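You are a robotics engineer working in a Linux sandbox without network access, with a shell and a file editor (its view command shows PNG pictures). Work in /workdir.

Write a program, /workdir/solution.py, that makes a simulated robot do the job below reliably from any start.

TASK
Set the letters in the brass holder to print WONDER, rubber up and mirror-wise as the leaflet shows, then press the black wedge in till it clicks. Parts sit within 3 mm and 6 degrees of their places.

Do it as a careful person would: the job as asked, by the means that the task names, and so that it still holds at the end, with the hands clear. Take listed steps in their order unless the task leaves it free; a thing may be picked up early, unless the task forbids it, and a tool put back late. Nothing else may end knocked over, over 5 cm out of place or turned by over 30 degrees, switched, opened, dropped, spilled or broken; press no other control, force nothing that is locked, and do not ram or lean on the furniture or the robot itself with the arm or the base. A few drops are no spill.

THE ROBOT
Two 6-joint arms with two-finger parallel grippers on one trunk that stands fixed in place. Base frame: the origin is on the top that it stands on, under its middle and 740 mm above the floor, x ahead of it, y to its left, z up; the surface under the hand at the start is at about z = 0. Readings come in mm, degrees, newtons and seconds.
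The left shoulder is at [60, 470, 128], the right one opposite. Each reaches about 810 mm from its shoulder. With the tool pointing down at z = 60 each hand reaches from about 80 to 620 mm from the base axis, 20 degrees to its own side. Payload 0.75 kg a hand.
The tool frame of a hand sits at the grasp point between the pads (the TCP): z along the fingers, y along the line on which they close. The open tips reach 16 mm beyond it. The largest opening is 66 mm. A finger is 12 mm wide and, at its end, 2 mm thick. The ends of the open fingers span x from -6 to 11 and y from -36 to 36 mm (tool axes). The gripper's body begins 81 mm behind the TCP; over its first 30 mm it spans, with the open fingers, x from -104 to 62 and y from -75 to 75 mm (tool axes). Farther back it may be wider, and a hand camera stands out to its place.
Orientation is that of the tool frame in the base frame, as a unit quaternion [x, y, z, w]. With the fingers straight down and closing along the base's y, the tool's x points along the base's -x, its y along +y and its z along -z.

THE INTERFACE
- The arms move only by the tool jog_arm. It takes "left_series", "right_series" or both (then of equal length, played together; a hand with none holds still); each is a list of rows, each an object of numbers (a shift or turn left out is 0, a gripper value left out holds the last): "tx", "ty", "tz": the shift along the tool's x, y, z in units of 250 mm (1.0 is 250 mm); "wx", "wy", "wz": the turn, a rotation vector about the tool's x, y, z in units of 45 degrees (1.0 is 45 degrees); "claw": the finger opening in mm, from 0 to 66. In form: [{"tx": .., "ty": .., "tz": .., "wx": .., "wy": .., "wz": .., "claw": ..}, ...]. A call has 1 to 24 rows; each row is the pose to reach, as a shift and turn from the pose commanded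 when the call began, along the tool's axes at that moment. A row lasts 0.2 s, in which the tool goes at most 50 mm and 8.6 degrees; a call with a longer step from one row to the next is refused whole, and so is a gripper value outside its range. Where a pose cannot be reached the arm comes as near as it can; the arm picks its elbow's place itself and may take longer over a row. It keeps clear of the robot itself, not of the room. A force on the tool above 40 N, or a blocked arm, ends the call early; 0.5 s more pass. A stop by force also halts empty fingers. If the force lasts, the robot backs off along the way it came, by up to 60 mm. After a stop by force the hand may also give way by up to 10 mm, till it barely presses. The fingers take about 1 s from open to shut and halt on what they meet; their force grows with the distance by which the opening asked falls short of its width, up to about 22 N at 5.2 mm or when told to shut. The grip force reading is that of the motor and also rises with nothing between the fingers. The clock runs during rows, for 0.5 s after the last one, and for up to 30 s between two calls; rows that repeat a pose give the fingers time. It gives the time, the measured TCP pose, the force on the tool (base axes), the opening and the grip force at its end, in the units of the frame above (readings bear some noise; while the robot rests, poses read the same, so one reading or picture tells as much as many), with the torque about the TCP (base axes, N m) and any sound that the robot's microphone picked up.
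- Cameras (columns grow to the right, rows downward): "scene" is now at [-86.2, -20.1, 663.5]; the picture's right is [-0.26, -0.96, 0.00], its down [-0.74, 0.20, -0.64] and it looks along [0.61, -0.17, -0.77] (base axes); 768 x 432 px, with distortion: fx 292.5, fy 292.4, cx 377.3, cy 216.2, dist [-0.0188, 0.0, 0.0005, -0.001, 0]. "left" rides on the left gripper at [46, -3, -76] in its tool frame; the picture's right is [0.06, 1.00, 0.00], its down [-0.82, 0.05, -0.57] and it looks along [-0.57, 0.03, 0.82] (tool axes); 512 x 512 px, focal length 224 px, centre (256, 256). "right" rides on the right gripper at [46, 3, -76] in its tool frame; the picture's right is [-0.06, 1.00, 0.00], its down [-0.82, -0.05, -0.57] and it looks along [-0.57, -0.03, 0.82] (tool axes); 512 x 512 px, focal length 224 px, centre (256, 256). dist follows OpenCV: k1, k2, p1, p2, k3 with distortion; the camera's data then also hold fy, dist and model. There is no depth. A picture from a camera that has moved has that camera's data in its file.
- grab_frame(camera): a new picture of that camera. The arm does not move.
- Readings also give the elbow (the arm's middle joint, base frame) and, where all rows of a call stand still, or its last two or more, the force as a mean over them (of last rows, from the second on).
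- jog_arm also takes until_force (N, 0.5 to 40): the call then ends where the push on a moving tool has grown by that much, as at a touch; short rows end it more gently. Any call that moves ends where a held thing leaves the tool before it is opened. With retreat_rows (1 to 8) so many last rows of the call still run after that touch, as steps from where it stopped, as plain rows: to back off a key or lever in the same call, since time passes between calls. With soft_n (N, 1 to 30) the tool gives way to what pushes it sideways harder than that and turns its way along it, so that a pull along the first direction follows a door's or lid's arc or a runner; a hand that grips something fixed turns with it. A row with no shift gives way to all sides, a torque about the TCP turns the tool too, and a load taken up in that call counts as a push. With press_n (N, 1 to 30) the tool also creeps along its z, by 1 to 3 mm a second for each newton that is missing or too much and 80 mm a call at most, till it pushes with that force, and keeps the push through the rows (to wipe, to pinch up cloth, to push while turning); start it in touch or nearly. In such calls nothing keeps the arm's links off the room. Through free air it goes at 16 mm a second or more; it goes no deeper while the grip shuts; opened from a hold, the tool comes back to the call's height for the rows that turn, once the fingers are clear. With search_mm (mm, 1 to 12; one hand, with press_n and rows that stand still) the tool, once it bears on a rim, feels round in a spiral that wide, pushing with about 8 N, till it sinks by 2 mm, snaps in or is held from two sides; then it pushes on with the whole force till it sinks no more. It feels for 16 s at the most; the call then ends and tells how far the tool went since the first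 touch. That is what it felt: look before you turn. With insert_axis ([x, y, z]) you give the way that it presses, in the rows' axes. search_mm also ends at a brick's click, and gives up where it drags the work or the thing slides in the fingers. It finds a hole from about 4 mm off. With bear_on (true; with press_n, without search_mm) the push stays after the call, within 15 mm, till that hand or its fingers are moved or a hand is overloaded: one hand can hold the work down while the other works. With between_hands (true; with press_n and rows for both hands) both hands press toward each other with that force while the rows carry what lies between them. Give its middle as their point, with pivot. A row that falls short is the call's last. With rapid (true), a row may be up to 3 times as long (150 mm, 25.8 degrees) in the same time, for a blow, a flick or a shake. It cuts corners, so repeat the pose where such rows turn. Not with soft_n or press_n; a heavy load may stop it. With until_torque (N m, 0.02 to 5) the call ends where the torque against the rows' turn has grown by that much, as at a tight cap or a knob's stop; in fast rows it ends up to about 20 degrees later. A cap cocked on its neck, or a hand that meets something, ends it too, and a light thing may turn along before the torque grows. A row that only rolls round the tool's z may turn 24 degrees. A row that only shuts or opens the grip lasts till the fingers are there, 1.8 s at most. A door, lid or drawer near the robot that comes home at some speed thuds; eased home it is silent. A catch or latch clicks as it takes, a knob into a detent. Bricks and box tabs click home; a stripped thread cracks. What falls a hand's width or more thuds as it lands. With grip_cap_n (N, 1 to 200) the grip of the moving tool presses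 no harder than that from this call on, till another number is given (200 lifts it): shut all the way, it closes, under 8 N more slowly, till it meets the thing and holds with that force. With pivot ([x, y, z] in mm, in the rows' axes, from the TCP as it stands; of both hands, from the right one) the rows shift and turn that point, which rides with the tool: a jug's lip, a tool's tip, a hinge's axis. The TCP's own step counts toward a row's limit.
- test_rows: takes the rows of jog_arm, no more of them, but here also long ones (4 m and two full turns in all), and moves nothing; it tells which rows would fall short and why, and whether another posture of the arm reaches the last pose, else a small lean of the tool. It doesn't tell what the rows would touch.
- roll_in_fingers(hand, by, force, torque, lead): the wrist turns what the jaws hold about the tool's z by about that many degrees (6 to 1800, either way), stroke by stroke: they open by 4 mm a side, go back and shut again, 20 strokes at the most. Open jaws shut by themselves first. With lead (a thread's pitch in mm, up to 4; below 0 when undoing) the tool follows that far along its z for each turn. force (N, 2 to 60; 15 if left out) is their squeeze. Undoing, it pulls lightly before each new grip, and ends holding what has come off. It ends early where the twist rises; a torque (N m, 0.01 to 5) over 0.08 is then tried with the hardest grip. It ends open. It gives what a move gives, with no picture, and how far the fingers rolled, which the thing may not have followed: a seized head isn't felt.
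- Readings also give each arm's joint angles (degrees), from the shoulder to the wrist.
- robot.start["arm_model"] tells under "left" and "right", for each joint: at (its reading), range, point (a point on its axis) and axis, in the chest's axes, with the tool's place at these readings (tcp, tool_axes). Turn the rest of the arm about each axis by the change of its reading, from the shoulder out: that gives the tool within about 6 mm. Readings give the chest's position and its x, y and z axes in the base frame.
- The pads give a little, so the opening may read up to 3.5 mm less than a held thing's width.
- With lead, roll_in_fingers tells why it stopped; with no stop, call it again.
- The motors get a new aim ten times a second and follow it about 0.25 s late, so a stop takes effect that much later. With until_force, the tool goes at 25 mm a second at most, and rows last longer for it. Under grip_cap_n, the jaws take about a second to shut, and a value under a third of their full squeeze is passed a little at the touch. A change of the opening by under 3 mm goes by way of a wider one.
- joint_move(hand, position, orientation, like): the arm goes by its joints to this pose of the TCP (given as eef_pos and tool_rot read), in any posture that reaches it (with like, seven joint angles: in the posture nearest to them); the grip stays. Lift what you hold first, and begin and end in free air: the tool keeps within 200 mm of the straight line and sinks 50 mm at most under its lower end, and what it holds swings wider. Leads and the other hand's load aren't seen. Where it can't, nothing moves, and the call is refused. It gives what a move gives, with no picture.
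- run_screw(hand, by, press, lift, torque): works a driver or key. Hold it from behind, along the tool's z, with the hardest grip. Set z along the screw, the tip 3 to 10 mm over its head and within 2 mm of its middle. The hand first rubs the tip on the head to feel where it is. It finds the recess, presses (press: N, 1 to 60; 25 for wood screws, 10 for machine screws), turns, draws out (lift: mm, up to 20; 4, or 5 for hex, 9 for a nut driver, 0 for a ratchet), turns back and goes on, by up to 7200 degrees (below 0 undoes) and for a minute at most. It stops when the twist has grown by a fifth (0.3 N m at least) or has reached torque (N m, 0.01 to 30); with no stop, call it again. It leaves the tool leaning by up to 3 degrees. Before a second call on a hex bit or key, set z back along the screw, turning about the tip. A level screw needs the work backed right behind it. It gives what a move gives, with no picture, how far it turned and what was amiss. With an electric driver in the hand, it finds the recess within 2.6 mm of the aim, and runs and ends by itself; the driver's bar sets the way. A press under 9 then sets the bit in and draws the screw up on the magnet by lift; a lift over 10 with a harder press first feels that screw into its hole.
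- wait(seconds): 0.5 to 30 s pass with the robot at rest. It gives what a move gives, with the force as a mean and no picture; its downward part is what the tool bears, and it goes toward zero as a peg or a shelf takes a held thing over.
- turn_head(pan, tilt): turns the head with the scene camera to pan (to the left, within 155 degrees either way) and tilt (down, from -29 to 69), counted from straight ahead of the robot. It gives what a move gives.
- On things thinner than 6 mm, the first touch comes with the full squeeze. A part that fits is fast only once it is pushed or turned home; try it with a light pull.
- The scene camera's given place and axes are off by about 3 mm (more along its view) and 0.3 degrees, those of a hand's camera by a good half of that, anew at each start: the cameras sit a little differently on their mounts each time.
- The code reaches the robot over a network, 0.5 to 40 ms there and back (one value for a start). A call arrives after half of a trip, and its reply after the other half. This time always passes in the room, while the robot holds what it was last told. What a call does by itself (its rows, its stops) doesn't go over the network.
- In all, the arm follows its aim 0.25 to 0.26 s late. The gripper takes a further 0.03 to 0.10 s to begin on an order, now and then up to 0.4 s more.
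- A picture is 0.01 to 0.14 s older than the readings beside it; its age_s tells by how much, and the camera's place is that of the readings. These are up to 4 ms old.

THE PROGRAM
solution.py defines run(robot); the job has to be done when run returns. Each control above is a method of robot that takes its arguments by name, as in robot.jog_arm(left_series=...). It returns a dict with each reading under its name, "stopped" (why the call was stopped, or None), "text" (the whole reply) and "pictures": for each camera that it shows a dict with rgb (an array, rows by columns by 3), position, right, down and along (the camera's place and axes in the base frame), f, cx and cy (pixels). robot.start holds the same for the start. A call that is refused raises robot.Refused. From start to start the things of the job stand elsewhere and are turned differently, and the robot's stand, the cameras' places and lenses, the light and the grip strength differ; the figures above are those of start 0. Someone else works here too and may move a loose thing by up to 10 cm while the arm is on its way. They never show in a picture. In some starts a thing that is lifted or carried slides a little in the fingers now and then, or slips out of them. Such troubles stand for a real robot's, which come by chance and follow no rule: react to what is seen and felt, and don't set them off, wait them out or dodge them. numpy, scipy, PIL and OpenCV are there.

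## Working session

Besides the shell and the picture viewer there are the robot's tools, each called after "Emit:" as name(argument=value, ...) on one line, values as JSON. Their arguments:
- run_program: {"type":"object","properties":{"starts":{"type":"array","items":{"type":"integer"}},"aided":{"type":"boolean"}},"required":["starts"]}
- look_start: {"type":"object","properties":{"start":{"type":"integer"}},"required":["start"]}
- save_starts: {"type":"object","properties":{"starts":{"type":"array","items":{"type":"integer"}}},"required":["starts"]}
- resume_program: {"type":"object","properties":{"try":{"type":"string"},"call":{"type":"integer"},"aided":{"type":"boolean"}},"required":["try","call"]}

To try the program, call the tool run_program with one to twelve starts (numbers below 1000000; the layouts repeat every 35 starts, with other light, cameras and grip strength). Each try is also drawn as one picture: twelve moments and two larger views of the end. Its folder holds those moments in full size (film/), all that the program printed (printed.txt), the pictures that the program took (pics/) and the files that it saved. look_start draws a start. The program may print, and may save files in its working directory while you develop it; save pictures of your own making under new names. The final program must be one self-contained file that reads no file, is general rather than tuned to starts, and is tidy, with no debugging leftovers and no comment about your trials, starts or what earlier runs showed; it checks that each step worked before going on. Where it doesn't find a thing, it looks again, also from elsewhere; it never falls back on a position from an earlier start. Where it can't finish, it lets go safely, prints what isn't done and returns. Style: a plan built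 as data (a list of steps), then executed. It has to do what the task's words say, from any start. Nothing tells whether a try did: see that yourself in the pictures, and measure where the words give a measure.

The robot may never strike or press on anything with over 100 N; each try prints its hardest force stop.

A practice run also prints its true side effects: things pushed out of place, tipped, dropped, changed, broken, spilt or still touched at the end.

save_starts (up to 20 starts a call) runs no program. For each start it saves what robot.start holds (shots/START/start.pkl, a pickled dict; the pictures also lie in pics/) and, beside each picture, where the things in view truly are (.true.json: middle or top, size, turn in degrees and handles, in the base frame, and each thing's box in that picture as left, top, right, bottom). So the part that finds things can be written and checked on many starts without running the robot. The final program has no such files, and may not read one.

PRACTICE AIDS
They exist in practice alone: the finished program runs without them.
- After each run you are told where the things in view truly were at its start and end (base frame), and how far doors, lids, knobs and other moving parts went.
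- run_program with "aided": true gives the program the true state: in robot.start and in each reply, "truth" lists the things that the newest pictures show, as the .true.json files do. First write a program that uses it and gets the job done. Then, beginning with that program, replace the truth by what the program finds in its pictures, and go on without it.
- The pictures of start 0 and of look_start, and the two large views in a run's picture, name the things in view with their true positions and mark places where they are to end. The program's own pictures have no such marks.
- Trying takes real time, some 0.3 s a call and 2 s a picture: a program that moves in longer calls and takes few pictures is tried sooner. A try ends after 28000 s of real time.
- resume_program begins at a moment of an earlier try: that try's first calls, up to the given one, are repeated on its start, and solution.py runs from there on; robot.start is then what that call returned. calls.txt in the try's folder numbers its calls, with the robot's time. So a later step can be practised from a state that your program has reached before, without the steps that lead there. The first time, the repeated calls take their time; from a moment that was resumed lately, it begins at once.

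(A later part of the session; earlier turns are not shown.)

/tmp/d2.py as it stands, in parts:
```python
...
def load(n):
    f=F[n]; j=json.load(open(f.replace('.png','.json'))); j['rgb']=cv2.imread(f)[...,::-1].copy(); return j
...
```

```bash
cd /workdir && sed -n 1,280p parts/p5.py
```

```text
# ---------------------------------------------------------------------------------------- the job

HOVER = 58.0                                     # a carried piece's foot over the holder's base
ENTRY_SIDE, ENTRY_ROLL = 3.5, 5.0                # a piece enters with one edge of its foot first
SLIDES = sorted(itertools.product((0, 4, -4, 8, -8), (0, 6), (0, 16, -16, 32, -32)),
                key=lambda slide: np.abs(slide) @ (4, 2, 1))     # in the fingers: x, z and pitch
ATTEMPTS = 10


class Job:
    def __init__(self, robot):
        self.robot, self.sounds = robot, []
        self.arms = {hand: Arm(robot, hand, self.sounds) for hand in SIDE}
        self.room, self.arm = Room(self.arms), self.arms["left"]
        self.held, self.hold = None, None        # the piece in the hand, and the tool's pose on it
        self.direct = False                      # whether this hold is the one to set it with
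        self.entry = 1                           # the side of the channel to enter from
        self.stale = False                       # whether things may have moved since the survey

    # ------------------------------------------------------------------------------------ moving

    def travel(self, goal, claw=None):
        arm = self.arm
        opening = max(arm.value("grip_width"), claw or 0)
        arm.follow(self.room.route(arm.hand, goal, opening), claw)
        self.check_grip()

    def rise(self, height):
        tool = self.arm.tool()
        self.arm.glide(lifted(self.arm.hand, tool, height), lifted(self.arm.hand, tool, height / 2))

    def park(self):
        home = upright(395, SHOULDER[self.arm.hand][1], 0, 230) @ DOWN
        if apart(home, self.arm.tool()) > 30:
            self.travel(home)

    def use(self, hand):
        """Give the table to one arm."""
        if hand != self.arm.hand:
            self.park()
            self.arm = self.arms[hand]
            self.arm.adrift = True               # a stop of one arm resets the other's command too

    def open_fingers(self):
        self.arm.grip(grasp_width(self.held, self.hold) + 12)

    def release(self):
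        """Ease off, let go and lift the hand away."""
        self.arm.glide(self.arm.tool())
        self.open_fingers()
        self.held = None
        self.rise(55)

    def check_grip(self):
        if self.held and self.arm.value("grip_width") < grasp_width(self.held, self.hold) - 7:
            raise Trouble(f"the {self.held} has left the fingers")

    # ----------------------------------------------------------------------------------- looking

    def survey(self):
        """Look over the table with the head, the arms out of the way."""
        self.park()
        for pan, tilt in ((-20, 62), (0, 66), (-40, 58)):
            self.robot.turn_head(pan=pan, tilt=tilt)
            picture = self.robot.grab_frame(camera="scene")["pictures"]["scene"]
            if self.room.survey(View(picture, camera_pose(picture))):
                self.stale = False
                return
        raise Trouble("the holder is not in sight")

    def level(self, view, place, spread):
        """Learn the hand's tilt from a thing that lies flat; gives that thing's true pose."""
        spread = place[:3, :3] @ np.diag(np.square(spread)) @ place[:3, :3].T
        return self.arm.learn(view, righting(place), spread) @ place

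    def study(self):
        """Take a picture with the hand and note the loose pieces in it."""
        view = self.arm.look()
        for _, fit in self.room.read(view, self.arm.tilt_doubt())[:1]:
            distance = np.linalg.norm(view.camera[:3, 3] - carry(fit.pose, (0, 0, RUBBER_TOP)))
            if distance < 200:
                self.level(view, fit.pose, ((distance / 140) ** 2, (distance / 140) ** 2, 100))
        return view, self.room.notice(view, self.arm.tilt_doubt())

    def visit(self, point, distance, **options):
        """Bring a hand's camera over a point; tells whether that can be done."""
        found = self.room.viewpoint(self.arm, point, distance, **options)
        if found:
            self.use(found[0])
            self.travel(found[1], 60)
        return bool(found)

    def find(self, name):
        """Look at one unknown thing after the other, and then all over, till a piece is found."""
        room = self.room
        for thorough, distance in ((False, 160), (False, 130), (True, 160)):
            if name in room.pieces:
                return
            if self.stale:
                self.survey()
            visited, fallen, shades = [], [], room.shades * thorough
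            while name not in room.pieces:
                spots = [spot for spot in room.strangers()
                         if all(np.linalg.norm(spot - done) > 20 for done in visited)]
                if not spots and (fallen or not shades):
                    break
                spots.sort(key=lambda spot: (spot[1] > 150, apart(pose(spot), self.arm.tool())))
                visited.append((spots or shades).pop(0))
                if self.visit(visited[-1] + (0, 0, 12), distance):
                    view, patches = self.study()
                    tilt = self.arm.tilt_doubt()
                    fits = [view.make_out(SHAPES[name], lying(name, spot, RESTS[1:]), tilt, 0.7)
                            for spot in patches * (name in room.dropped - {WEDGE})
                            if view.shows(spot, 15)]
                    fallen += filter(None, fits)
            if name not in room.pieces and fallen:
                room.note(name, max(fallen, key=lambda fit: fit.share).pose)
            self.stale = name not in room.pieces
        if name not in room.pieces:
            raise Trouble(f"the {name} is nowhere to be seen")

    def sight_piece(self, view, name, guess):
        """The exact pose of a loose piece that lies about where it is thought to."""
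        tilt, span = self.arm.tilt_doubt(), 6 if self.room.in_holder(guess[:3, 3]) else 13.5
        whole = view.make_out(SHAPES[name], [guess], tilt, 0.7, span)
        fit = whole or view.make_out(TOPS[name], [guess], tilt, 0.55, span)
        if not fit:
            self.room.lose(name)
            raise Trouble(f"the {name} is not where it was")
        doubt = 1 if whole and name != WEDGE else 4
        piece = self.level(view, fit.pose, doubt + 100 * np.round(abs(fit.pose[2, :3])))
        return turned(piece, righting(piece), SHAPES[name].middle + 9 * piece[2, :3])

    def sight_hold(self, view, on_brass=False):
        """See how the piece sits in the fingers; tells whether that could be made out."""
        name, free, fits = self.held, abs(self.hold[:3, 1]), []
        blind, piece = view.blind * (name == WEDGE), inverse(self.hold)
        if on_brass and name == WEDGE:
            self.sight_wedge(view)
            return True
        if on_brass and view.fit(TOPS[name], view.tool @ piece, [0.01] * 6, (2,), blind).share > 0.68:
            return True
        for x, z, pitch in SLIDES:
            guess = view.tool @ shift(x, 0, z + 12) @ turn(y=pitch) @ shift(z=-12) @ piece
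            fit = view.fit(SHAPES[name], guess, np.r_[1 + 7 * free, 4 - 3 * free], blind=blind,
                           on_brass=on_brass)
            legible = name != WEDGE and carry(inverse(fit.pose), view.camera[:3, 3])[2] > 55
            score = (fit.share + (view.reads(name, fit.pose) if legible else 0.75)
                     - angle_between(view.tool @ piece, fit.pose) / 150)
            fits.append((score, fit))
            if score > 1.62:
                break
        score, fit = max(fits, key=lambda pair: pair[0])
        if fit.share < 0.55 or score < 1.15:
            return False
        self.hold = inverse(fit.pose) @ view.tool
        return True

    def sight_wedge(self, view):
        """Before dark things the held wedge shows little more than how far it has slid down."""
        fits = []
        for play, z in itertools.product((0.01, 1.5), (0, 2.5, 5, 7.5)):
            guess = view.tool @ inverse(self.hold) @ shift(z=-z)
            fit = view.fit(SHAPES[WEDGE], guess, (0.01, play, 0.01, play, 0.01, 1.5), (2, 2))
            fits.append((fit.share - play / 8 - z / 50, fit))
        score, fit = max(fits, key=lambda pair: pair[0])
        if score > 0.5:
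            self.hold = inverse(fit.pose) @ view.tool

    def sight_holder(self, view, search=True):
        """Find the holder in a hand's picture, or without a search, only trim its pose."""
        room, blind, tilt = self.room, view.blind.copy(), self.arm.tilt_doubt()
        by_row = bool(self.held)                 # a piece is set by the row, wherever that stands
        guess, shape = room.holder, FilledHolder(len(room.row[:LETTERS]), room.slack, by_row)
        if self.held:
            view.cover(blind, carry(view.tool @ inverse(self.hold), SHAPES[self.held].corners))
        shows_roll = search and len(room.row) > 1
        roll = max(tilt, 1.5) if shows_roll else 0.3 * tilt
        if search:
            places = nudges(guess, range(-24, 25, 6), range(-24, 25, 3), range(-9, 10, 3))
            alongs, spread = sorted(range(-30, 31, 5), key=abs), (roll, tilt, 5, 5, 5, 5)
        else:
            places = nudges(guess, [0], range(-6, 7), [0])
            alongs, spread = [0], (roll, tilt, 2, 1, 5, 3)
        found = view.best_outline(shape, places, blind, 4)
        found, fits = found @ shift(carry(inverse(found), guess[:3, 3])[0]), []
        for x in alongs:
            fit = view.fit(shape, found @ shift(x), spread, (8, 6, 4, 3, 2, 2), blind)
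            legibility = room.legibility(view, fit.pose, blind) if by_row else 0.5
            merit = (fit.share + min(fit.across, 6) / 30 + legibility / 2
                     - np.square((fit.pose - found)[:3, 3] / (60, 60, 40)).sum())
            fits.append((merit, fit))
            if merit > 1.39:
                break
        _, fit = max(fits, key=lambda pair: pair[0])
        if not search and fit.count < 8 and (fit.share > 0.6 or not fit.count):
            return
        if fit.share < 0.6 or search and (fit.count < 20 or fit.across < 4):
            self.stale = search
            raise Trouble("the holder is not where it was")
        doubt = max(1, 70 / fit.count) ** 2
        holder = self.level(view, fit.pose, (1.5 * doubt if shows_roll else 100, doubt, 100))
        near = np.clip(carry(inverse(holder), view.camera[:3, 3])[0], -60, 60)
        room.holder = turned(holder, righting(holder), (near, 0, RIM))

    def view_holder(self):
        """A picture of the whole holder from above."""
        headings = yaw_of(self.room.holder) + np.array([90, -90, 65, -65, 115, -115])
        if not self.visit(carry(self.room.holder, (0, 0, RIM)), 190, headings=headings):
            raise Trouble("no hand gets over the holder")
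        view = self.arm.look()
        self.sight_holder(view)
        self.room.notice(view, self.arm.tilt_doubt())
        return view

    def shortfall(self, view, letter):
        """How far from its place a picture shows a letter of the row; None if it is not there."""
        seat = self.room.holder @ shift(slot(letter), 0, FLOOR)
        places = nudges(seat, np.arange(-4, self.room.slack + 14, 0.5), (-1.5, 0, 1.5), [0])
        matches = [view.reads(letter, place) for place in places]
        if max(matches) > 0.55:
            return carry(inverse(seat), places[np.argmax(matches), :3, 3])[0]
        return None

    # ---------------------------------------------------------------------------------- handling

    def pick(self, name):
        """Take a piece up; where it lies otherwise than planned for, only note how."""
        room = self.room
        if any(room.in_holder(spot, 40) for spot in room.strangers()):
            self.view_holder()
        self.find(name)
        planned = room.pieces[name]
        way = room.best_pick(name, planned)
        if way is None:
            if self.visit(room.middle(name), 130):
                self.study()
            else:
                room.forget(name)
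            raise Trouble(f"no hand gets at the {name}")
        hand, hold, self.direct = way
        self.use(hand)
        arm, width = self.arm, grasp_width(name, hold)
        room.failed.append((hand, planned @ hold))
        self.travel(lifted(hand, planned @ hold, LOOK_HEIGHT), width + 13)
        view, _ = self.study()
        if name not in room.pieces:
            self.stale = True
            raise Trouble(f"the {name} is no longer there")
        piece = room.pieces[name]
        if name in TWO_WAY and angle_between(piece, planned) > 90:
            piece = piece @ turn(z=180)
        if apart(piece, planned) > 30 or angle_between(piece, planned) > 20:
            return
        piece = self.sight_piece(view, name, piece)
        if room.table_strain(hand, name, piece, hold, leeway=8) == np.inf:
            return
        arm.settle(raised(hand, piece @ hold, LAST_LOOK), 2.5, 2)
        piece = self.sight_piece(arm.look(), name, piece)
        if arm.settle(piece @ hold, 1.3, 4) > 4.5:
            raise Trouble(f"the fingers do not get round the {name}")
        self.held, self.hold = name, inverse(piece) @ arm.tool()
        room.forget(name)
        arm.grip(0)
        self.hold = gripped(name, self.hold, arm.value("grip_width"))
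        self.check_grip()
        room.failed.clear()
        self.rise(60)
        self.check_grip()
        self.direct &= self.sight_hold(arm.look())

    def put_down(self):
        """Stand the held piece on a free part of the table, from where it can be set."""
        arm, name = self.arm, self.held
        goal = self.room.stopover(arm.hand, name, self.hold, arm.tool() @ inverse(self.hold))
        if goal is None:
            raise Trouble(f"there is no room to put the {name} down")
        self.travel(lifted(arm.hand, goal @ self.hold, 45))
```

```bash
cd /workdir && sed -n 281,520p parts/p5.py
```

```text
        sure = self.sight_hold(arm.look())
        top = 7 if sure else 17
        arm.settle(shift(z=top) @ goal @ self.hold, 2, 3)
        for z in np.arange(top - 7, -15, -2.5):
            height = arm.tool()[2, 3]
            arm.push(shift(z=z) @ goal @ self.hold)
            if height - arm.tool()[2, 3] < 1.2 and self.bears():
                break
        self.check_grip()
        self.room.note(name, goal)
        self.room.stopovers.append(name)
        if not sure:
            self.room.lose(name)
        self.release()

    def lookout(self, tool):
        """The least shift along the holder that has the camera over an end of it or of the row."""
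        arm, room, options = self.arm, self.room, []
        marks = [(x * HOLDER_LENGTH / 2, 0, RIM) for x in (-1, 1)]
        marks += [(row_end(count) + room.slack, 0, FLOOR + RUBBER_TOP)
                  for count in {0, len(room.row[:LETTERS])} if room.row]
        for x in range(-120, 121, 5):
            place = within_reach(arm.hand, shift(*x * room.holder[:3, 0]) @ tool)
            camera = inverse(room.holder) @ place @ arm.mount
            _, down, along = carry(inverse(camera), marks).T
            off_centre = abs(np.degrees(np.arctan2(down, along)) + 36)
            off_centre[:2] += 100 * (camera[0, 3] * np.array([-1, 1]) > HOLDER_LENGTH / 2 - 6)
            options.append((max(off_centre.min(), 5) + abs(x) / 25, place))
        return next((place for _, place in sorted(options, key=lambda option: option[0])
                     if room.strain(arm.hand, [place], DEPTH, FIXED) < 2.5), tool)

    def insert(self, setting):
        """Bring the held piece over the channel, let it down and close it up to the row."""
        arm, room, name = self.arm, self.room, self.held

        def at(z, y=0.0, roll=0.0, x=setting.entry):
            foot = shift(x, self.entry * y, z) @ turn(x=self.entry * roll)
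            return room.holder @ foot @ setting.facing @ self.hold

        def look(search):
            view = arm.look()
            if not self.sight_hold(view, on_brass=True):
                self.direct = False
                raise Trouble(f"the {name} does not sit right in the fingers")
            self.sight_holder(view, search)

        self.travel(self.lookout(at(HOVER)))
        look(True)
        if not room.setting(arm.hand, name, self.hold, leeway=8):
            return
        arm.settle(at(HOVER - 6), 2, 2)
        arm.settle(at(RIM + 7, ENTRY_SIDE, ENTRY_ROLL), 2, 2)
        if self.foot()[2] > RIM + 13:
            raise Trouble(f"something is in the way of the {name}")
        look(False)
        arm.settle(at(RIM + 4, ENTRY_SIDE, ENTRY_ROLL), 1, 4)
        self.direct = name != WEDGE              # a wedge that jams is taken up afresh
        self.enter(at)
        if name == WEDGE:
            self.press_home()
        else:
            self.close_up(at, setting.end)
            self.check_grip()
        room.slack = (setting.end - slot(name)) * (name != WEDGE)
        room.row.append(name)
        self.release()

    def enter(self, at):
        """Dip one edge of the foot into the channel, slide to the far wall, straighten and sink."""
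        arm, name = self.arm, self.held
        for deeper in (0, 2, 4):
            arm.push(at(RIM - 3 - deeper, ENTRY_SIDE, ENTRY_ROLL))
            if self.foot()[2] < RIM - 2 or self.bears():
                break
        height = self.foot()[2] - 0.7
        side = np.inf
        for beyond in (1.5, 4, 7, 10):
            arm.push(at(height, -beyond, ENTRY_ROLL))
            before, side = side, self.entry * self.foot()[1]
            if side < 1.6 or side < 3.2 and before - side < 1:
                break
        side, stride = side - 1, 3.5
        for _ in range(6):
            height = self.foot()[2]
            arm.push(at(max(height - stride, FLOOR - 1), side))
            sunk, side = height - self.foot()[2], self.entry * self.foot()[1]
            if self.foot()[2] < FLOOR + 2 or sunk < 1.5 and self.bears():
                break
            stride = 4.5 if self.bears() else 7
        highest = FLOOR + (6 if name == WEDGE else 4.5)
        if self.foot()[2] > highest:
            self.sight_hold(arm.look(), on_brass=True)
        if self.foot()[2] > highest and not self.latched():
            self.entry = -self.entry
            raise Trouble(f"the {name} does not go down into the channel")

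    def close_up(self, at, end):
        """Push the held letter along the channel, and the row before it."""
        _, side, height = self.foot() * (1, self.entry, 1)
        for beyond in (3.5, 7, 11):
            if self.foot()[0] > end + 2.5:
                self.arm.push(at(height + 1, side, x=self.foot()[0]),
                              at(height + 1, side, x=end - beyond))
        if self.foot()[2] > height + 2.5:
            self.arm.push(at(height, side, x=self.foot()[0] - 1))

    def press_home(self):
        """Press the held wedge down, harder and harder, till it clicks and stays in when let go."""
        arm = self.arm
        for _ in range(3):
            tool = arm.tool()
            for depth in np.arange(2, 18, 1.5):
                if not self.latched() and not self.bears(22):
                    arm.push(shift(z=-depth) @ tool)
            self.open_fingers()
            if self.latched():
                return
            arm.settle(shift(*2 * self.room.holder[:2, 0], 1) @ tool, 1, 3)     # away from the row
            self.hold = self.hold @ inverse(tool) @ arm.tool()
            arm.grip(0)
        raise Trouble("the wedge does not click")

    def latched(self):
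        """Whether the wedge has been heard to click in, and not to come loose since."""
        heard = " ".join(self.sounds)
        return heard.rfind("snap") > heard.rfind("pop")

    def bears(self, force=4.5):
        return self.arm.value("force")[2] > force

    def foot(self):
        """Where the held piece's foot is in the holder's frame."""
        return (inverse(self.room.holder) @ self.arm.tool() @ inverse(self.hold))[:3, 3]

    def recover(self):
        """Get the hand into free air, and make sure of what it holds."""
        if self.held == WEDGE and self.latched():
            self.open_fingers()
            self.room.row = list(ROW)
        if self.held in self.room.row:
            self.release()
        if self.held and self.arm.value("grip_width") < grasp_width(self.held, self.hold) - 7:
            self.room.lose(self.held)
            self.held, self.stale = None, True
        if self.arm.tool()[2, 3] < 80:
            self.rise(90 - self.arm.tool()[2, 3])

    # ------------------------------------------------------------------------------------- steps

    def take_stock(self):
        """Clear the view, find the holder and see which of its ends takes the wedge."""
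        for hand in SIDE:
            self.use(hand)
            self.park()
            if not self.arm.calibrate():
                raise Trouble(f"the {hand} camera does not show its fingers")
        self.survey()
        view = self.view_holder()
        patch = np.array(list(itertools.product(range(-4, 5), range(-4, 5), [FLOOR])))
        plain, marked = (view.sample(view.channels[..., YELLOW], carry(
            self.room.holder, patch + (x, 0, 0))).mean() for x in (-MARK, MARK))
        if min(plain, marked) > 0.6 * max(plain, marked):
            raise Trouble("the wedge's place does not show in the holder")
        if plain < marked:
            self.room.holder = self.room.holder @ turn(z=180)

    def set_piece(self, name):
        """Bring the row as far as this piece, and see that it is right."""
        room = self.room
        for _ in range(16):
            if self.stale:
                self.survey()
            if name in room.row:
                return self.check_row()
            if not self.held:
                self.pick(ROW[len(room.row)])
            elif self.direct and (setting := room.setting(self.arm.hand, self.held, self.hold, 8)):
                self.insert(setting)
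            else:
                self.put_down()
        raise Trouble(f"the {name} cannot be brought to the holder")

    def check_row(self):
        """See that the letters are there and leave room; if not, count them as loose again."""
        room, view = self.room, self.view_holder()
        if WEDGE in room.row and not self.latched():
            room.row.remove(WEDGE)
            room.lose(WEDGE)
            raise Trouble("the wedge has come loose")
        for count, letter in enumerate(room.row[:LETTERS]):
            if view.shows(carry(room.seat(letter), (0, 0, GLYPH_TOP)), 9):
                short = self.shortfall(view, letter)
                if short is None or short > most_slack(room.row[-1]) + 4.5:
                    for name in room.row[count:]:
                        room.note(name, room.seat(name))
                    del room.row[count:]
                    raise Trouble(f"the {letter} is not in its place")
                if letter == room.row[-1]:
                    room.slack = max(0.0, short)

    def let_go(self):
        """Leave off safely: nothing in the hand, and the hand out of the way."""
        for action in (self.recover, self.put_down, self.park):
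            try:
                if self.held or action != self.put_down:
                    action()
            except (Trouble, self.robot.Refused) as trouble:
                print(f"While letting go: {trouble}.")


Step = namedtuple("Step", "words action arguments", defaults=[()])
PLAN = [
    Step("find the holder and the wedge's place in it", Job.take_stock),
    *(Step(f"set the {name}", Job.set_piece, (name,)) for name in ROW[:LETTERS]),
    Step("press the wedge in till it clicks", Job.set_piece, (WEDGE,)),
    Step("take the hands away", Job.park),
]


def carry_out(job, step):
    """Try a step until it has worked; tells whether it has."""
    for attempt in range(ATTEMPTS):
        try:
            if attempt:
                job.recover()
            step.action(job, *step.arguments)
            return True
        except (Trouble, job.robot.Refused) as trouble:
            print(f"Trying to {step.words}: {trouble}.")
    return False


def run(robot):
    job = Job(robot)
    for number, step in enumerate(PLAN):
        if not carry_out(job, step):
            job.let_go()
            print("Not done: " + "; ".join(left.words for left in PLAN[number:]) + ".")
            return
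    print("WONDER is set and the wedge has clicked.")
```

```bash
cd /workdir && cat harness.py; echo ------; cat sab_collect.py; echo -----; cat sab_wedge.py; echo ----; cat sm.py; cat ed.py
```

```text
# ======================= DEV HARNESS =======================
import os, sys, pickle, time, traceback
np.set_printoptions(suppress=True, precision=1, linewidth=200)
NAMES={c:f'letter {c.lower()} stamp' for c in 'WONDERAS'}; NAMES['wedge']='locking wedge'; NAMES['holder']='brass letter holder'
class Logged:
    def __init__(s,r): s.r=r; s.start=r.start; s.Refused=r.Refused; s.log=[]; s.n=0; s.last=r.start; s.truth={}; s.hook=None; s.take(r.start)
    def take(s,out):
        for t in out.get('truth') or []: s.truth[t['name']]=t
    def __getattr__(s,name):
        def f(**k):
            if s.hook: s.hook(name,k)
            out=getattr(s.r,name)(**k); s.n+=1
            if name=='grab_frame': say('  pic',max(os.listdir('pics'),key=lambda f:int(f.split('_')[0])) if os.path.isdir('pics') else '') if 0 else None
            if 'clock' in out: s.last=out
            if name=='grab_frame': s.take(out)
            if name!='test_rows' and 'short' in out['text']: say('SHORT',[l for l in out['text'].splitlines() if 'short' in l])
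            if 'leant' in out['text']: say('LEANT',[l for l in out['text'].splitlines() if 'leant' in l])
            if out.get('heard'): say('HEARD',out['heard'],out.get('right_force'),out.get('left_force'))
            if out.get('stopped'): say('STOP',out['stopped'])
            s.log.append((s.n,name,k,{a:b for a,b in out.items() if a!='pictures'})); return out
        return f
R=None; OUT=None; DEPTHS=[0]
def say(*a): print('%3d %5.0f'%(R.n,R.last['clock']),' '*DEPTHS[0],*a,file=OUT,flush=True)
def tpose(name):
    t=R.truth.get(NAMES[name]); return t and upright(*t['centre'][:2],t['yaw'],t['foot_top_z'][0])
def trel(name):
    h,p=tpose('holder'),tpose(name)
    if h is None or p is None: return ''
    return 'TRUE %s dxyz %s yaw %.0f tilt %s'%(name,carry(inverse(h),p[:3,3])-(slot(name),0,0),wrap(yaw_of(p)-yaw_of(h),180 if name in TWO_WAY else 360),R.truth[NAMES[name]]['tilt'])
def desc(m): return '%s %s'%(m[:3,3],spin_of(m))
def trace(cls,name,after=None,before=None):
    f=getattr(cls,name)
    def g(s,*a,**k):
        if before: say(name,before(s,*a,**k))
        DEPTHS[0]+=bool(before)
        try: r=f(s,*a,**k)
        except Trouble as t:
            if before: say('!!',name,t)
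            raise
        finally: DEPTHS[0]-=bool(before)
        if after: say(name,'->',after(s,r,*a,**k))
        return r
    setattr(cls,name,g); return g
def pieces(j): return ' '.join('%s(%d,%d,%d%s)'%(n,p[0,3],p[1,3],yaw_of(p),',L%d'%lean_of(p) if lean_of(p)>5 else '') for n,p in j.room.pieces.items())+' strangers '+str([tuple(np.int32(s[:2]).tolist()) for s in j.room.strangers()])
def rel(j): 
    if not j.held: return desc(j.room.holder)
    m=inverse(j.room.holder)@j.arm.tool()@inverse(j.hold); return 'piece %s %s'%(m[:3,3]-(slot(j.held),0,0),spin_of(m))
def install():
    trace(Job,'pick',before=lambda j,n:n,after=lambda j,r,n:'%s %s w %.1f direct %d hold %s'%(j.held,j.arm.hand,j.arm.value('grip_width'),j.direct,j.held and '%s pitch %.0f'%(j.hold[:3,3],pitch_of(j.hold))))
    trace(Job,'put_down',before=lambda j:j.held,after=lambda j,r:pieces(j))
    trace(Job,'insert',before=lambda j,s:'%s cost %.1f slack %.0f entry %.0f'%(j.held,s.cost,s.end-slot(j.held),s.entry-slot(j.held)))
    trace(Job,'survey',after=lambda j,r:pieces(j)+' H '+desc(j.room.holder))
    trace(Job,'study',after=lambda j,r:pieces(j)+' off '+str(j.arm.offsets))
    trace(Job,'sight_piece',after=lambda j,r,v,n,g:desc(r)+' true '+(desc(tpose(n)) if tpose(n) is not None else ''))
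    trace(Job,'sight_holder',after=lambda j,r,*a:rel(j)+' '+(trel(j.held) if j.held else ''))
    trace(Job,'check_row',after=lambda j,r:'slack %.1f '%j.room.slack+trel(j.room.row[-1]))
    trace(Job,'recover',before=lambda j:'')
    f=View.fit
    def fit(s,shape,guess,spread,*a,**k):
        r=f(s,shape,guess,spread,*a,**k); c=sys._getframe(1).f_code.co_name
        if c in('sight_holder','sight_piece') and r.share<0.8 or c=='make_out' and r.share>0.6 and shape is not SHAPES[WEDGE]: say('  fit',c,'%.2f n%d a%d'%r[1:],desc(inverse(guess)@r.pose))
        return r
    View.fit=fit
    def recorded(name):
        f=getattr(Job,name)
        def g(s,v,*a,**k):
            r=s.room; REC.append((R.n,name,a,k,dict(camera=v.camera,tool=v.tool,held=s.held,hold=s.hold,holder=r.holder,row=list(r.row),slack=r.slack,tilt=s.arm.tilt_doubt())))
            return f(s,v,*a,**k)
        setattr(Job,name,g)
    for n in ('sight_hold','sight_holder','sight_piece'): recorded(n)
    sh=Job.sight_hold
    def sight_hold(s,v,**k):
        h=s.hold; ok=sh(s,v,**k); d=h@inverse(s.hold)
        if not ok: say('  HOLD UNSURE',k)
        if np.linalg.norm(d[:3,3])>1.5 or angle_between(h,s.hold)>2: say('  SLID',desc(d),k)
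        return ok
    Job.sight_hold=sight_hold
    p=Arm.push
    def push(s,*goals):
        try: p(s,*goals)
        finally:
            j=JOB[0]; say('  push',rel(j) if j.held else (inverse(j.room.holder)@s.tool())[:3,3],'F',j.room.holder[:3,:3].T@s.value('force'),'w',s.value('grip_width'))
    Arm.push=push
    st=Arm.settle
    def settle(s,goal,within,tries):
        n=R.n; d=st(s,goal,within,tries)
        if d>within: say('  settle left %.1f of %.1f after %d'%(d,within,R.n-n))
        return d
    Arm.settle=settle
    ro=Room.route
    def route(s,hand,goal,opening):
        t=ro(s,hand,goal,opening); b=s.balls(); c=[s.clearance(hand,x,opening,b) for x in t[:-1]]
        if min(c)<min(0,c[0],c[-1])-2: say('  TIGHT route %.0f ends %.0f %.0f'%(min(c),c[0],c[-1]))
        return t
    Room.route=route
    i=Job.__init__
    def init(s,r): i(s,r); JOB.append(s)
    Job.__init__=init
JOB=[]; REC=[]
_run=run
def run(robot):
    global R,OUT
    R=Logged(robot); OUT=open('res.txt','w'); install()
    if 'sabotage' in globals(): sabotage(R)
    t=time.process_time()
    try: _run(R)
    finally:
        pickle.dump((R.start,R.log),open('log.pkl','wb')); pickle.dump(REC,open('rec.pkl','wb'))
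        print('calls',R.n,'clock',R.last['clock'],'cpu %.0f'%(time.process_time()-t))
------

def sabotage(R):
    import random
    rnd=random.Random(int(R.start['left_eef_pos'][0]*10+R.start['right_eef_pos'][1]*100))
    ins=Job.insert; victim=rnd.choice(['R','E','E','D','D','N','O'])
    def insert(j,setting):
        if j.held!=victim: return ins(j,setting)
        arm,room=j.arm,j.room; name=j.held
        x=rnd.uniform(max(-60,slot(name)-45),min(60,slot(name)+45)); y=rnd.uniform(-16,16)
        goal=room.holder@shift(x,y,rnd.uniform(58,70))@turn(z=rnd.uniform(-20,20))@setting.facing@j.hold
        j.travel(within_reach(arm.hand,goal)); arm.grip(40); arm.grip(40); arm.grip(0)
        say('DROP',name,'%.0f %.0f'%(x,y)); j.recover(); j.survey()
        def rec(v):
            r=room; REC.append((R.n,'stray',(name,),{},dict(camera=v.camera,tool=v.tool,holder=r.holder,row=list(r.row),slack=r.slack,pieces=dict(r.pieces),tilt=j.arm.tilt_doubt())))
            say('VIEW',trel(name))
        try: rec(j.view_holder())
        except Trouble as t: say('!!',t)
        t=R.truth[NAMES[name]]['centre']
        for h in (0,90,180,270):
            if j.visit(np.array(t),150,headings=[yaw_of(room.holder)+h]): rec(j.arm.look())
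        raise SystemExit
    Job.insert=insert
_run2=run
def run(robot):
    try: _run2(robot)
    except SystemExit: pass
-----

def sabotage(R):
    import random
    rnd=random.Random(int(R.start['left_eef_pos'][0]*10+R.start['right_eef_pos'][1]*100))
    sp=Job.set_piece
    def set_piece(j,name):
        room=j.room; drops=0
        for k in range(14):
            try:
                if j.stale: j.survey()
                j.recover()
                if not j.held: j.pick(WEDGE)
                if j.held:
                    say('GOT',desc(j.arm.tool()@inverse(j.hold)),'lean %.0f'%lean_of(j.arm.tool()@inverse(j.hold)),trel(WEDGE))
                    if drops>=4: break
                    x,y,_=room.free_places(WEDGE)[0]
                    g=room.viewpoint(j.arm,np.array([x,y,0.]),170)
                    tool=upright(x,y,to_polar(j.arm.hand,j.arm.tool())[3],rnd.uniform(62,80))@turn(y=rnd.choice([-25,25]))@turn(x=rnd.choice([0,0,-22,22]))@DOWN
                    if room.strain(j.arm.hand,[tool],40,room.balls())==np.inf: tool=upright(x,y,0,80)@turn(y=-25)@DOWN
                    j.travel(tool); j.arm.grip(40); j.arm.grip(0); drops+=1; say('DROP')
            except Trouble as t: say('!!!',t)
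        raise SystemExit
    PLAN[1]=Step('x',set_piece,('R',))
    no=Room.notice
    def notice(s,v,tilt):
        REC.append((R.n,'notice',(),{},dict(camera=v.camera,tool=v.tool,holder=s.holder,row=list(s.row),slack=s.slack,pieces=dict(s.pieces),tilt=tilt,dropped=set(s.dropped))))
        return no(s,v,tilt)
    Room.notice=notice
_run2=run
def run(robot):
    try: _run2(robot)
    except SystemExit: pass
----
# sm.py run... : one summary per try from printed.txt/res.txt
import sys,glob,re,os
for d in sorted((d for a in sys.argv[1:] for d in glob.glob(f'runs/{int(a):03d}_start*')),key=lambda d:(d[:8],int(d.split('start')[1]))):
    L=open(d+'/res.txt').read().splitlines() if os.path.exists(d+'/res.txt') else []
    c=lambda k:sum(k in l for l in L)
    print(d[5:],'picks',c('pick ->'),'relays',c('put_down ->'),'slid',sum('SLID' in l and abs(float(re.search(r'\[(.*?)\]',l)[1].split()[2]))>2.5 for l in L),'thud',c('thud'),'short',c('SHORT'),'stop',c('STOP'),'leant',c('LEANT'),'maxF %.0f'%max([0]+[abs(float(x)) for l in L if ' push ' in l for x in re.search(r'F \[(.*?)\]',l)[1].split()]),'left',sum('pick ->' in l and ' left ' in l for l in L),'calls',L and L[-1].split()[0])
def sub(path, old, new):
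    path='parts/'+path+'.py' if '.' not in path else path
    s=open(path).read(); assert s.count(old)==1,(path,old,s.count(old)); open(path,'w').write(s.replace(old,new))
def cut(path, start, end, new):
    path='parts/'+path+'.py' if '.' not in path else path
    s=open(path).read(); assert s.count(start)==1,(start,s.count(start)); a=s.index(start); b=s.index(end,a+1) if end else len(s)
    open(path,'w').write(s[:a]+new+s[b:])
```

```bash
cd /workdir && grep -h -A3 "STOP" runs/02[5-9]*/res.txt | cut -c1-150 | head -30; python3 - <<'E'
import pickle,glob
for d in sorted(glob.glob('runs/02[4-9]*')):
    try: st,log=pickle.load(open(d+'/log.pkl','rb'))
    except Exception as e: continue
    for i,(n,name,k,o) in enumerate(log):
        if o.get('stopped'): print(d,n,o['stopped'][:50],o['left_grip_width'],o['right_grip_width'])
E
```

```text
 25    30   STOP stopped in row 9 (right hand): the held thing left the tool; the commanded pose is now the measured one
 25    30   !! pick stopped in row 9 (right hand): the held thing left the tool; the commanded pose is now the measured one
 25    30  recover 
 30    38  survey -> W(241,-120,166) D(158,-219,-147) A(267,-19,-93) wedge(321,11,10) E(357,133,15) strangers [(337, -408), (399, -75), (289, -359), (
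--
475   511   STOP stopped in row 9 (right hand): the held thing left the tool; the commanded pose is now the measured one
475   511   !! pick stopped in row 9 (right hand): the held thing left the tool; the commanded pose is now the measured one
475   511  recover 
479   517  survey -> A(220,-14,-89) S(291,-412,88) wedge(419,-60,3) strangers [(287, -238), (294, -95), (195, -288)] H [ 240.7 -263.7   -1.2] [ 0.   0
--
155   116  STOP stopped in row 2 (right hand): the held thing left the tool; the commanded pose is now the measured one
155   116  recover 
160   125  survey -> S(346,-469,94) A(270,-72,-88) N(322,-112,97) O(357,-331,39) strangers [(291, -251), (380, -76), (202, -167), (126, -606), (175, -
160   125  pick D
--
259   156   STOP stopped in row 10 (right hand): the force on the tool passed its limit at 41 N (the readings are from after the stop); the commanded 
259   156   !! pick stopped in row 10 (right hand): the force on the tool passed its limit at 41 N (the readings are from after the stop); the command
259   156  recover 
259   156  pick D
271   158   STOP stopped in row 6 (right hand): the force on the tool passed its limit at 40 N (the readings are from after the stop); the commanded p
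271   158   !! pick stopped in row 6 (right hand): the force on the tool passed its limit at 40 N (the readings are from after the stop); the commande
271   158  recover 
271   158  pick D
--
1025  1080   STOP stopped in row 6 (right hand): the held thing left the tool; the commanded pose is now the measured one
1025  1080   !! put_down stopped in row 6 (right hand): the held thing left the tool; the commanded pose is now the measured one
1025  1080  recover 
1030  1088  survey -> S(337,-459,91) A(263,-67,-87) strangers [(241, -294), (222, -321), (251, -171)] H [ 177.6 -324.1   -1.5] [-0.  -0.  48.7]
--
181   260   STOP stopped in row 13 (right hand): the held thing left the tool; the commanded pose is now the measured one
runs/024_start29 45 stopped in row 20 (left hand): the held thing left 0.0 28.6
runs/024_start29 306 stopped in row 9 (right hand): the held thing left 60.1 0.0
runs/025_start36 25 stopped in row 9 (right hand): the held thing left 65.9 0.0
runs/026_start51 475 stopped in row 9 (right hand): the held thing left 65.9 0.0
runs/026_start53 155 stopped in row 2 (right hand): the held thing left 66.0 0.0
runs/026_start53 259 stopped in row 10 (right hand): the force on the t 66.0 59.8
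runs/026_start53 271 stopped in row 6 (right hand): the force on the to 66.0 59.8
runs/026_start79 1025 stopped in row 6 (right hand): the held thing left 66.0 0.0
runs/027_start48 181 stopped in row 13 (right hand): the held thing lef 65.9 0.0
runs/027_start48 229 stopped in row 8 (left hand): the held thing left  0.0 59.8
runs/027_start48 352 stopped in row 1 (left hand): the held thing left  0.0 59.8
runs/027_start51 280 stopped in row 2 (right hand): the held thing left 65.9 0.0
runs/027_start79 318 stopped in row 1 (right hand): the held thing left 66.0 0.0
runs/028_start17 47 stopped in row 14 (right hand): the held thing lef 66.0 0.0
```

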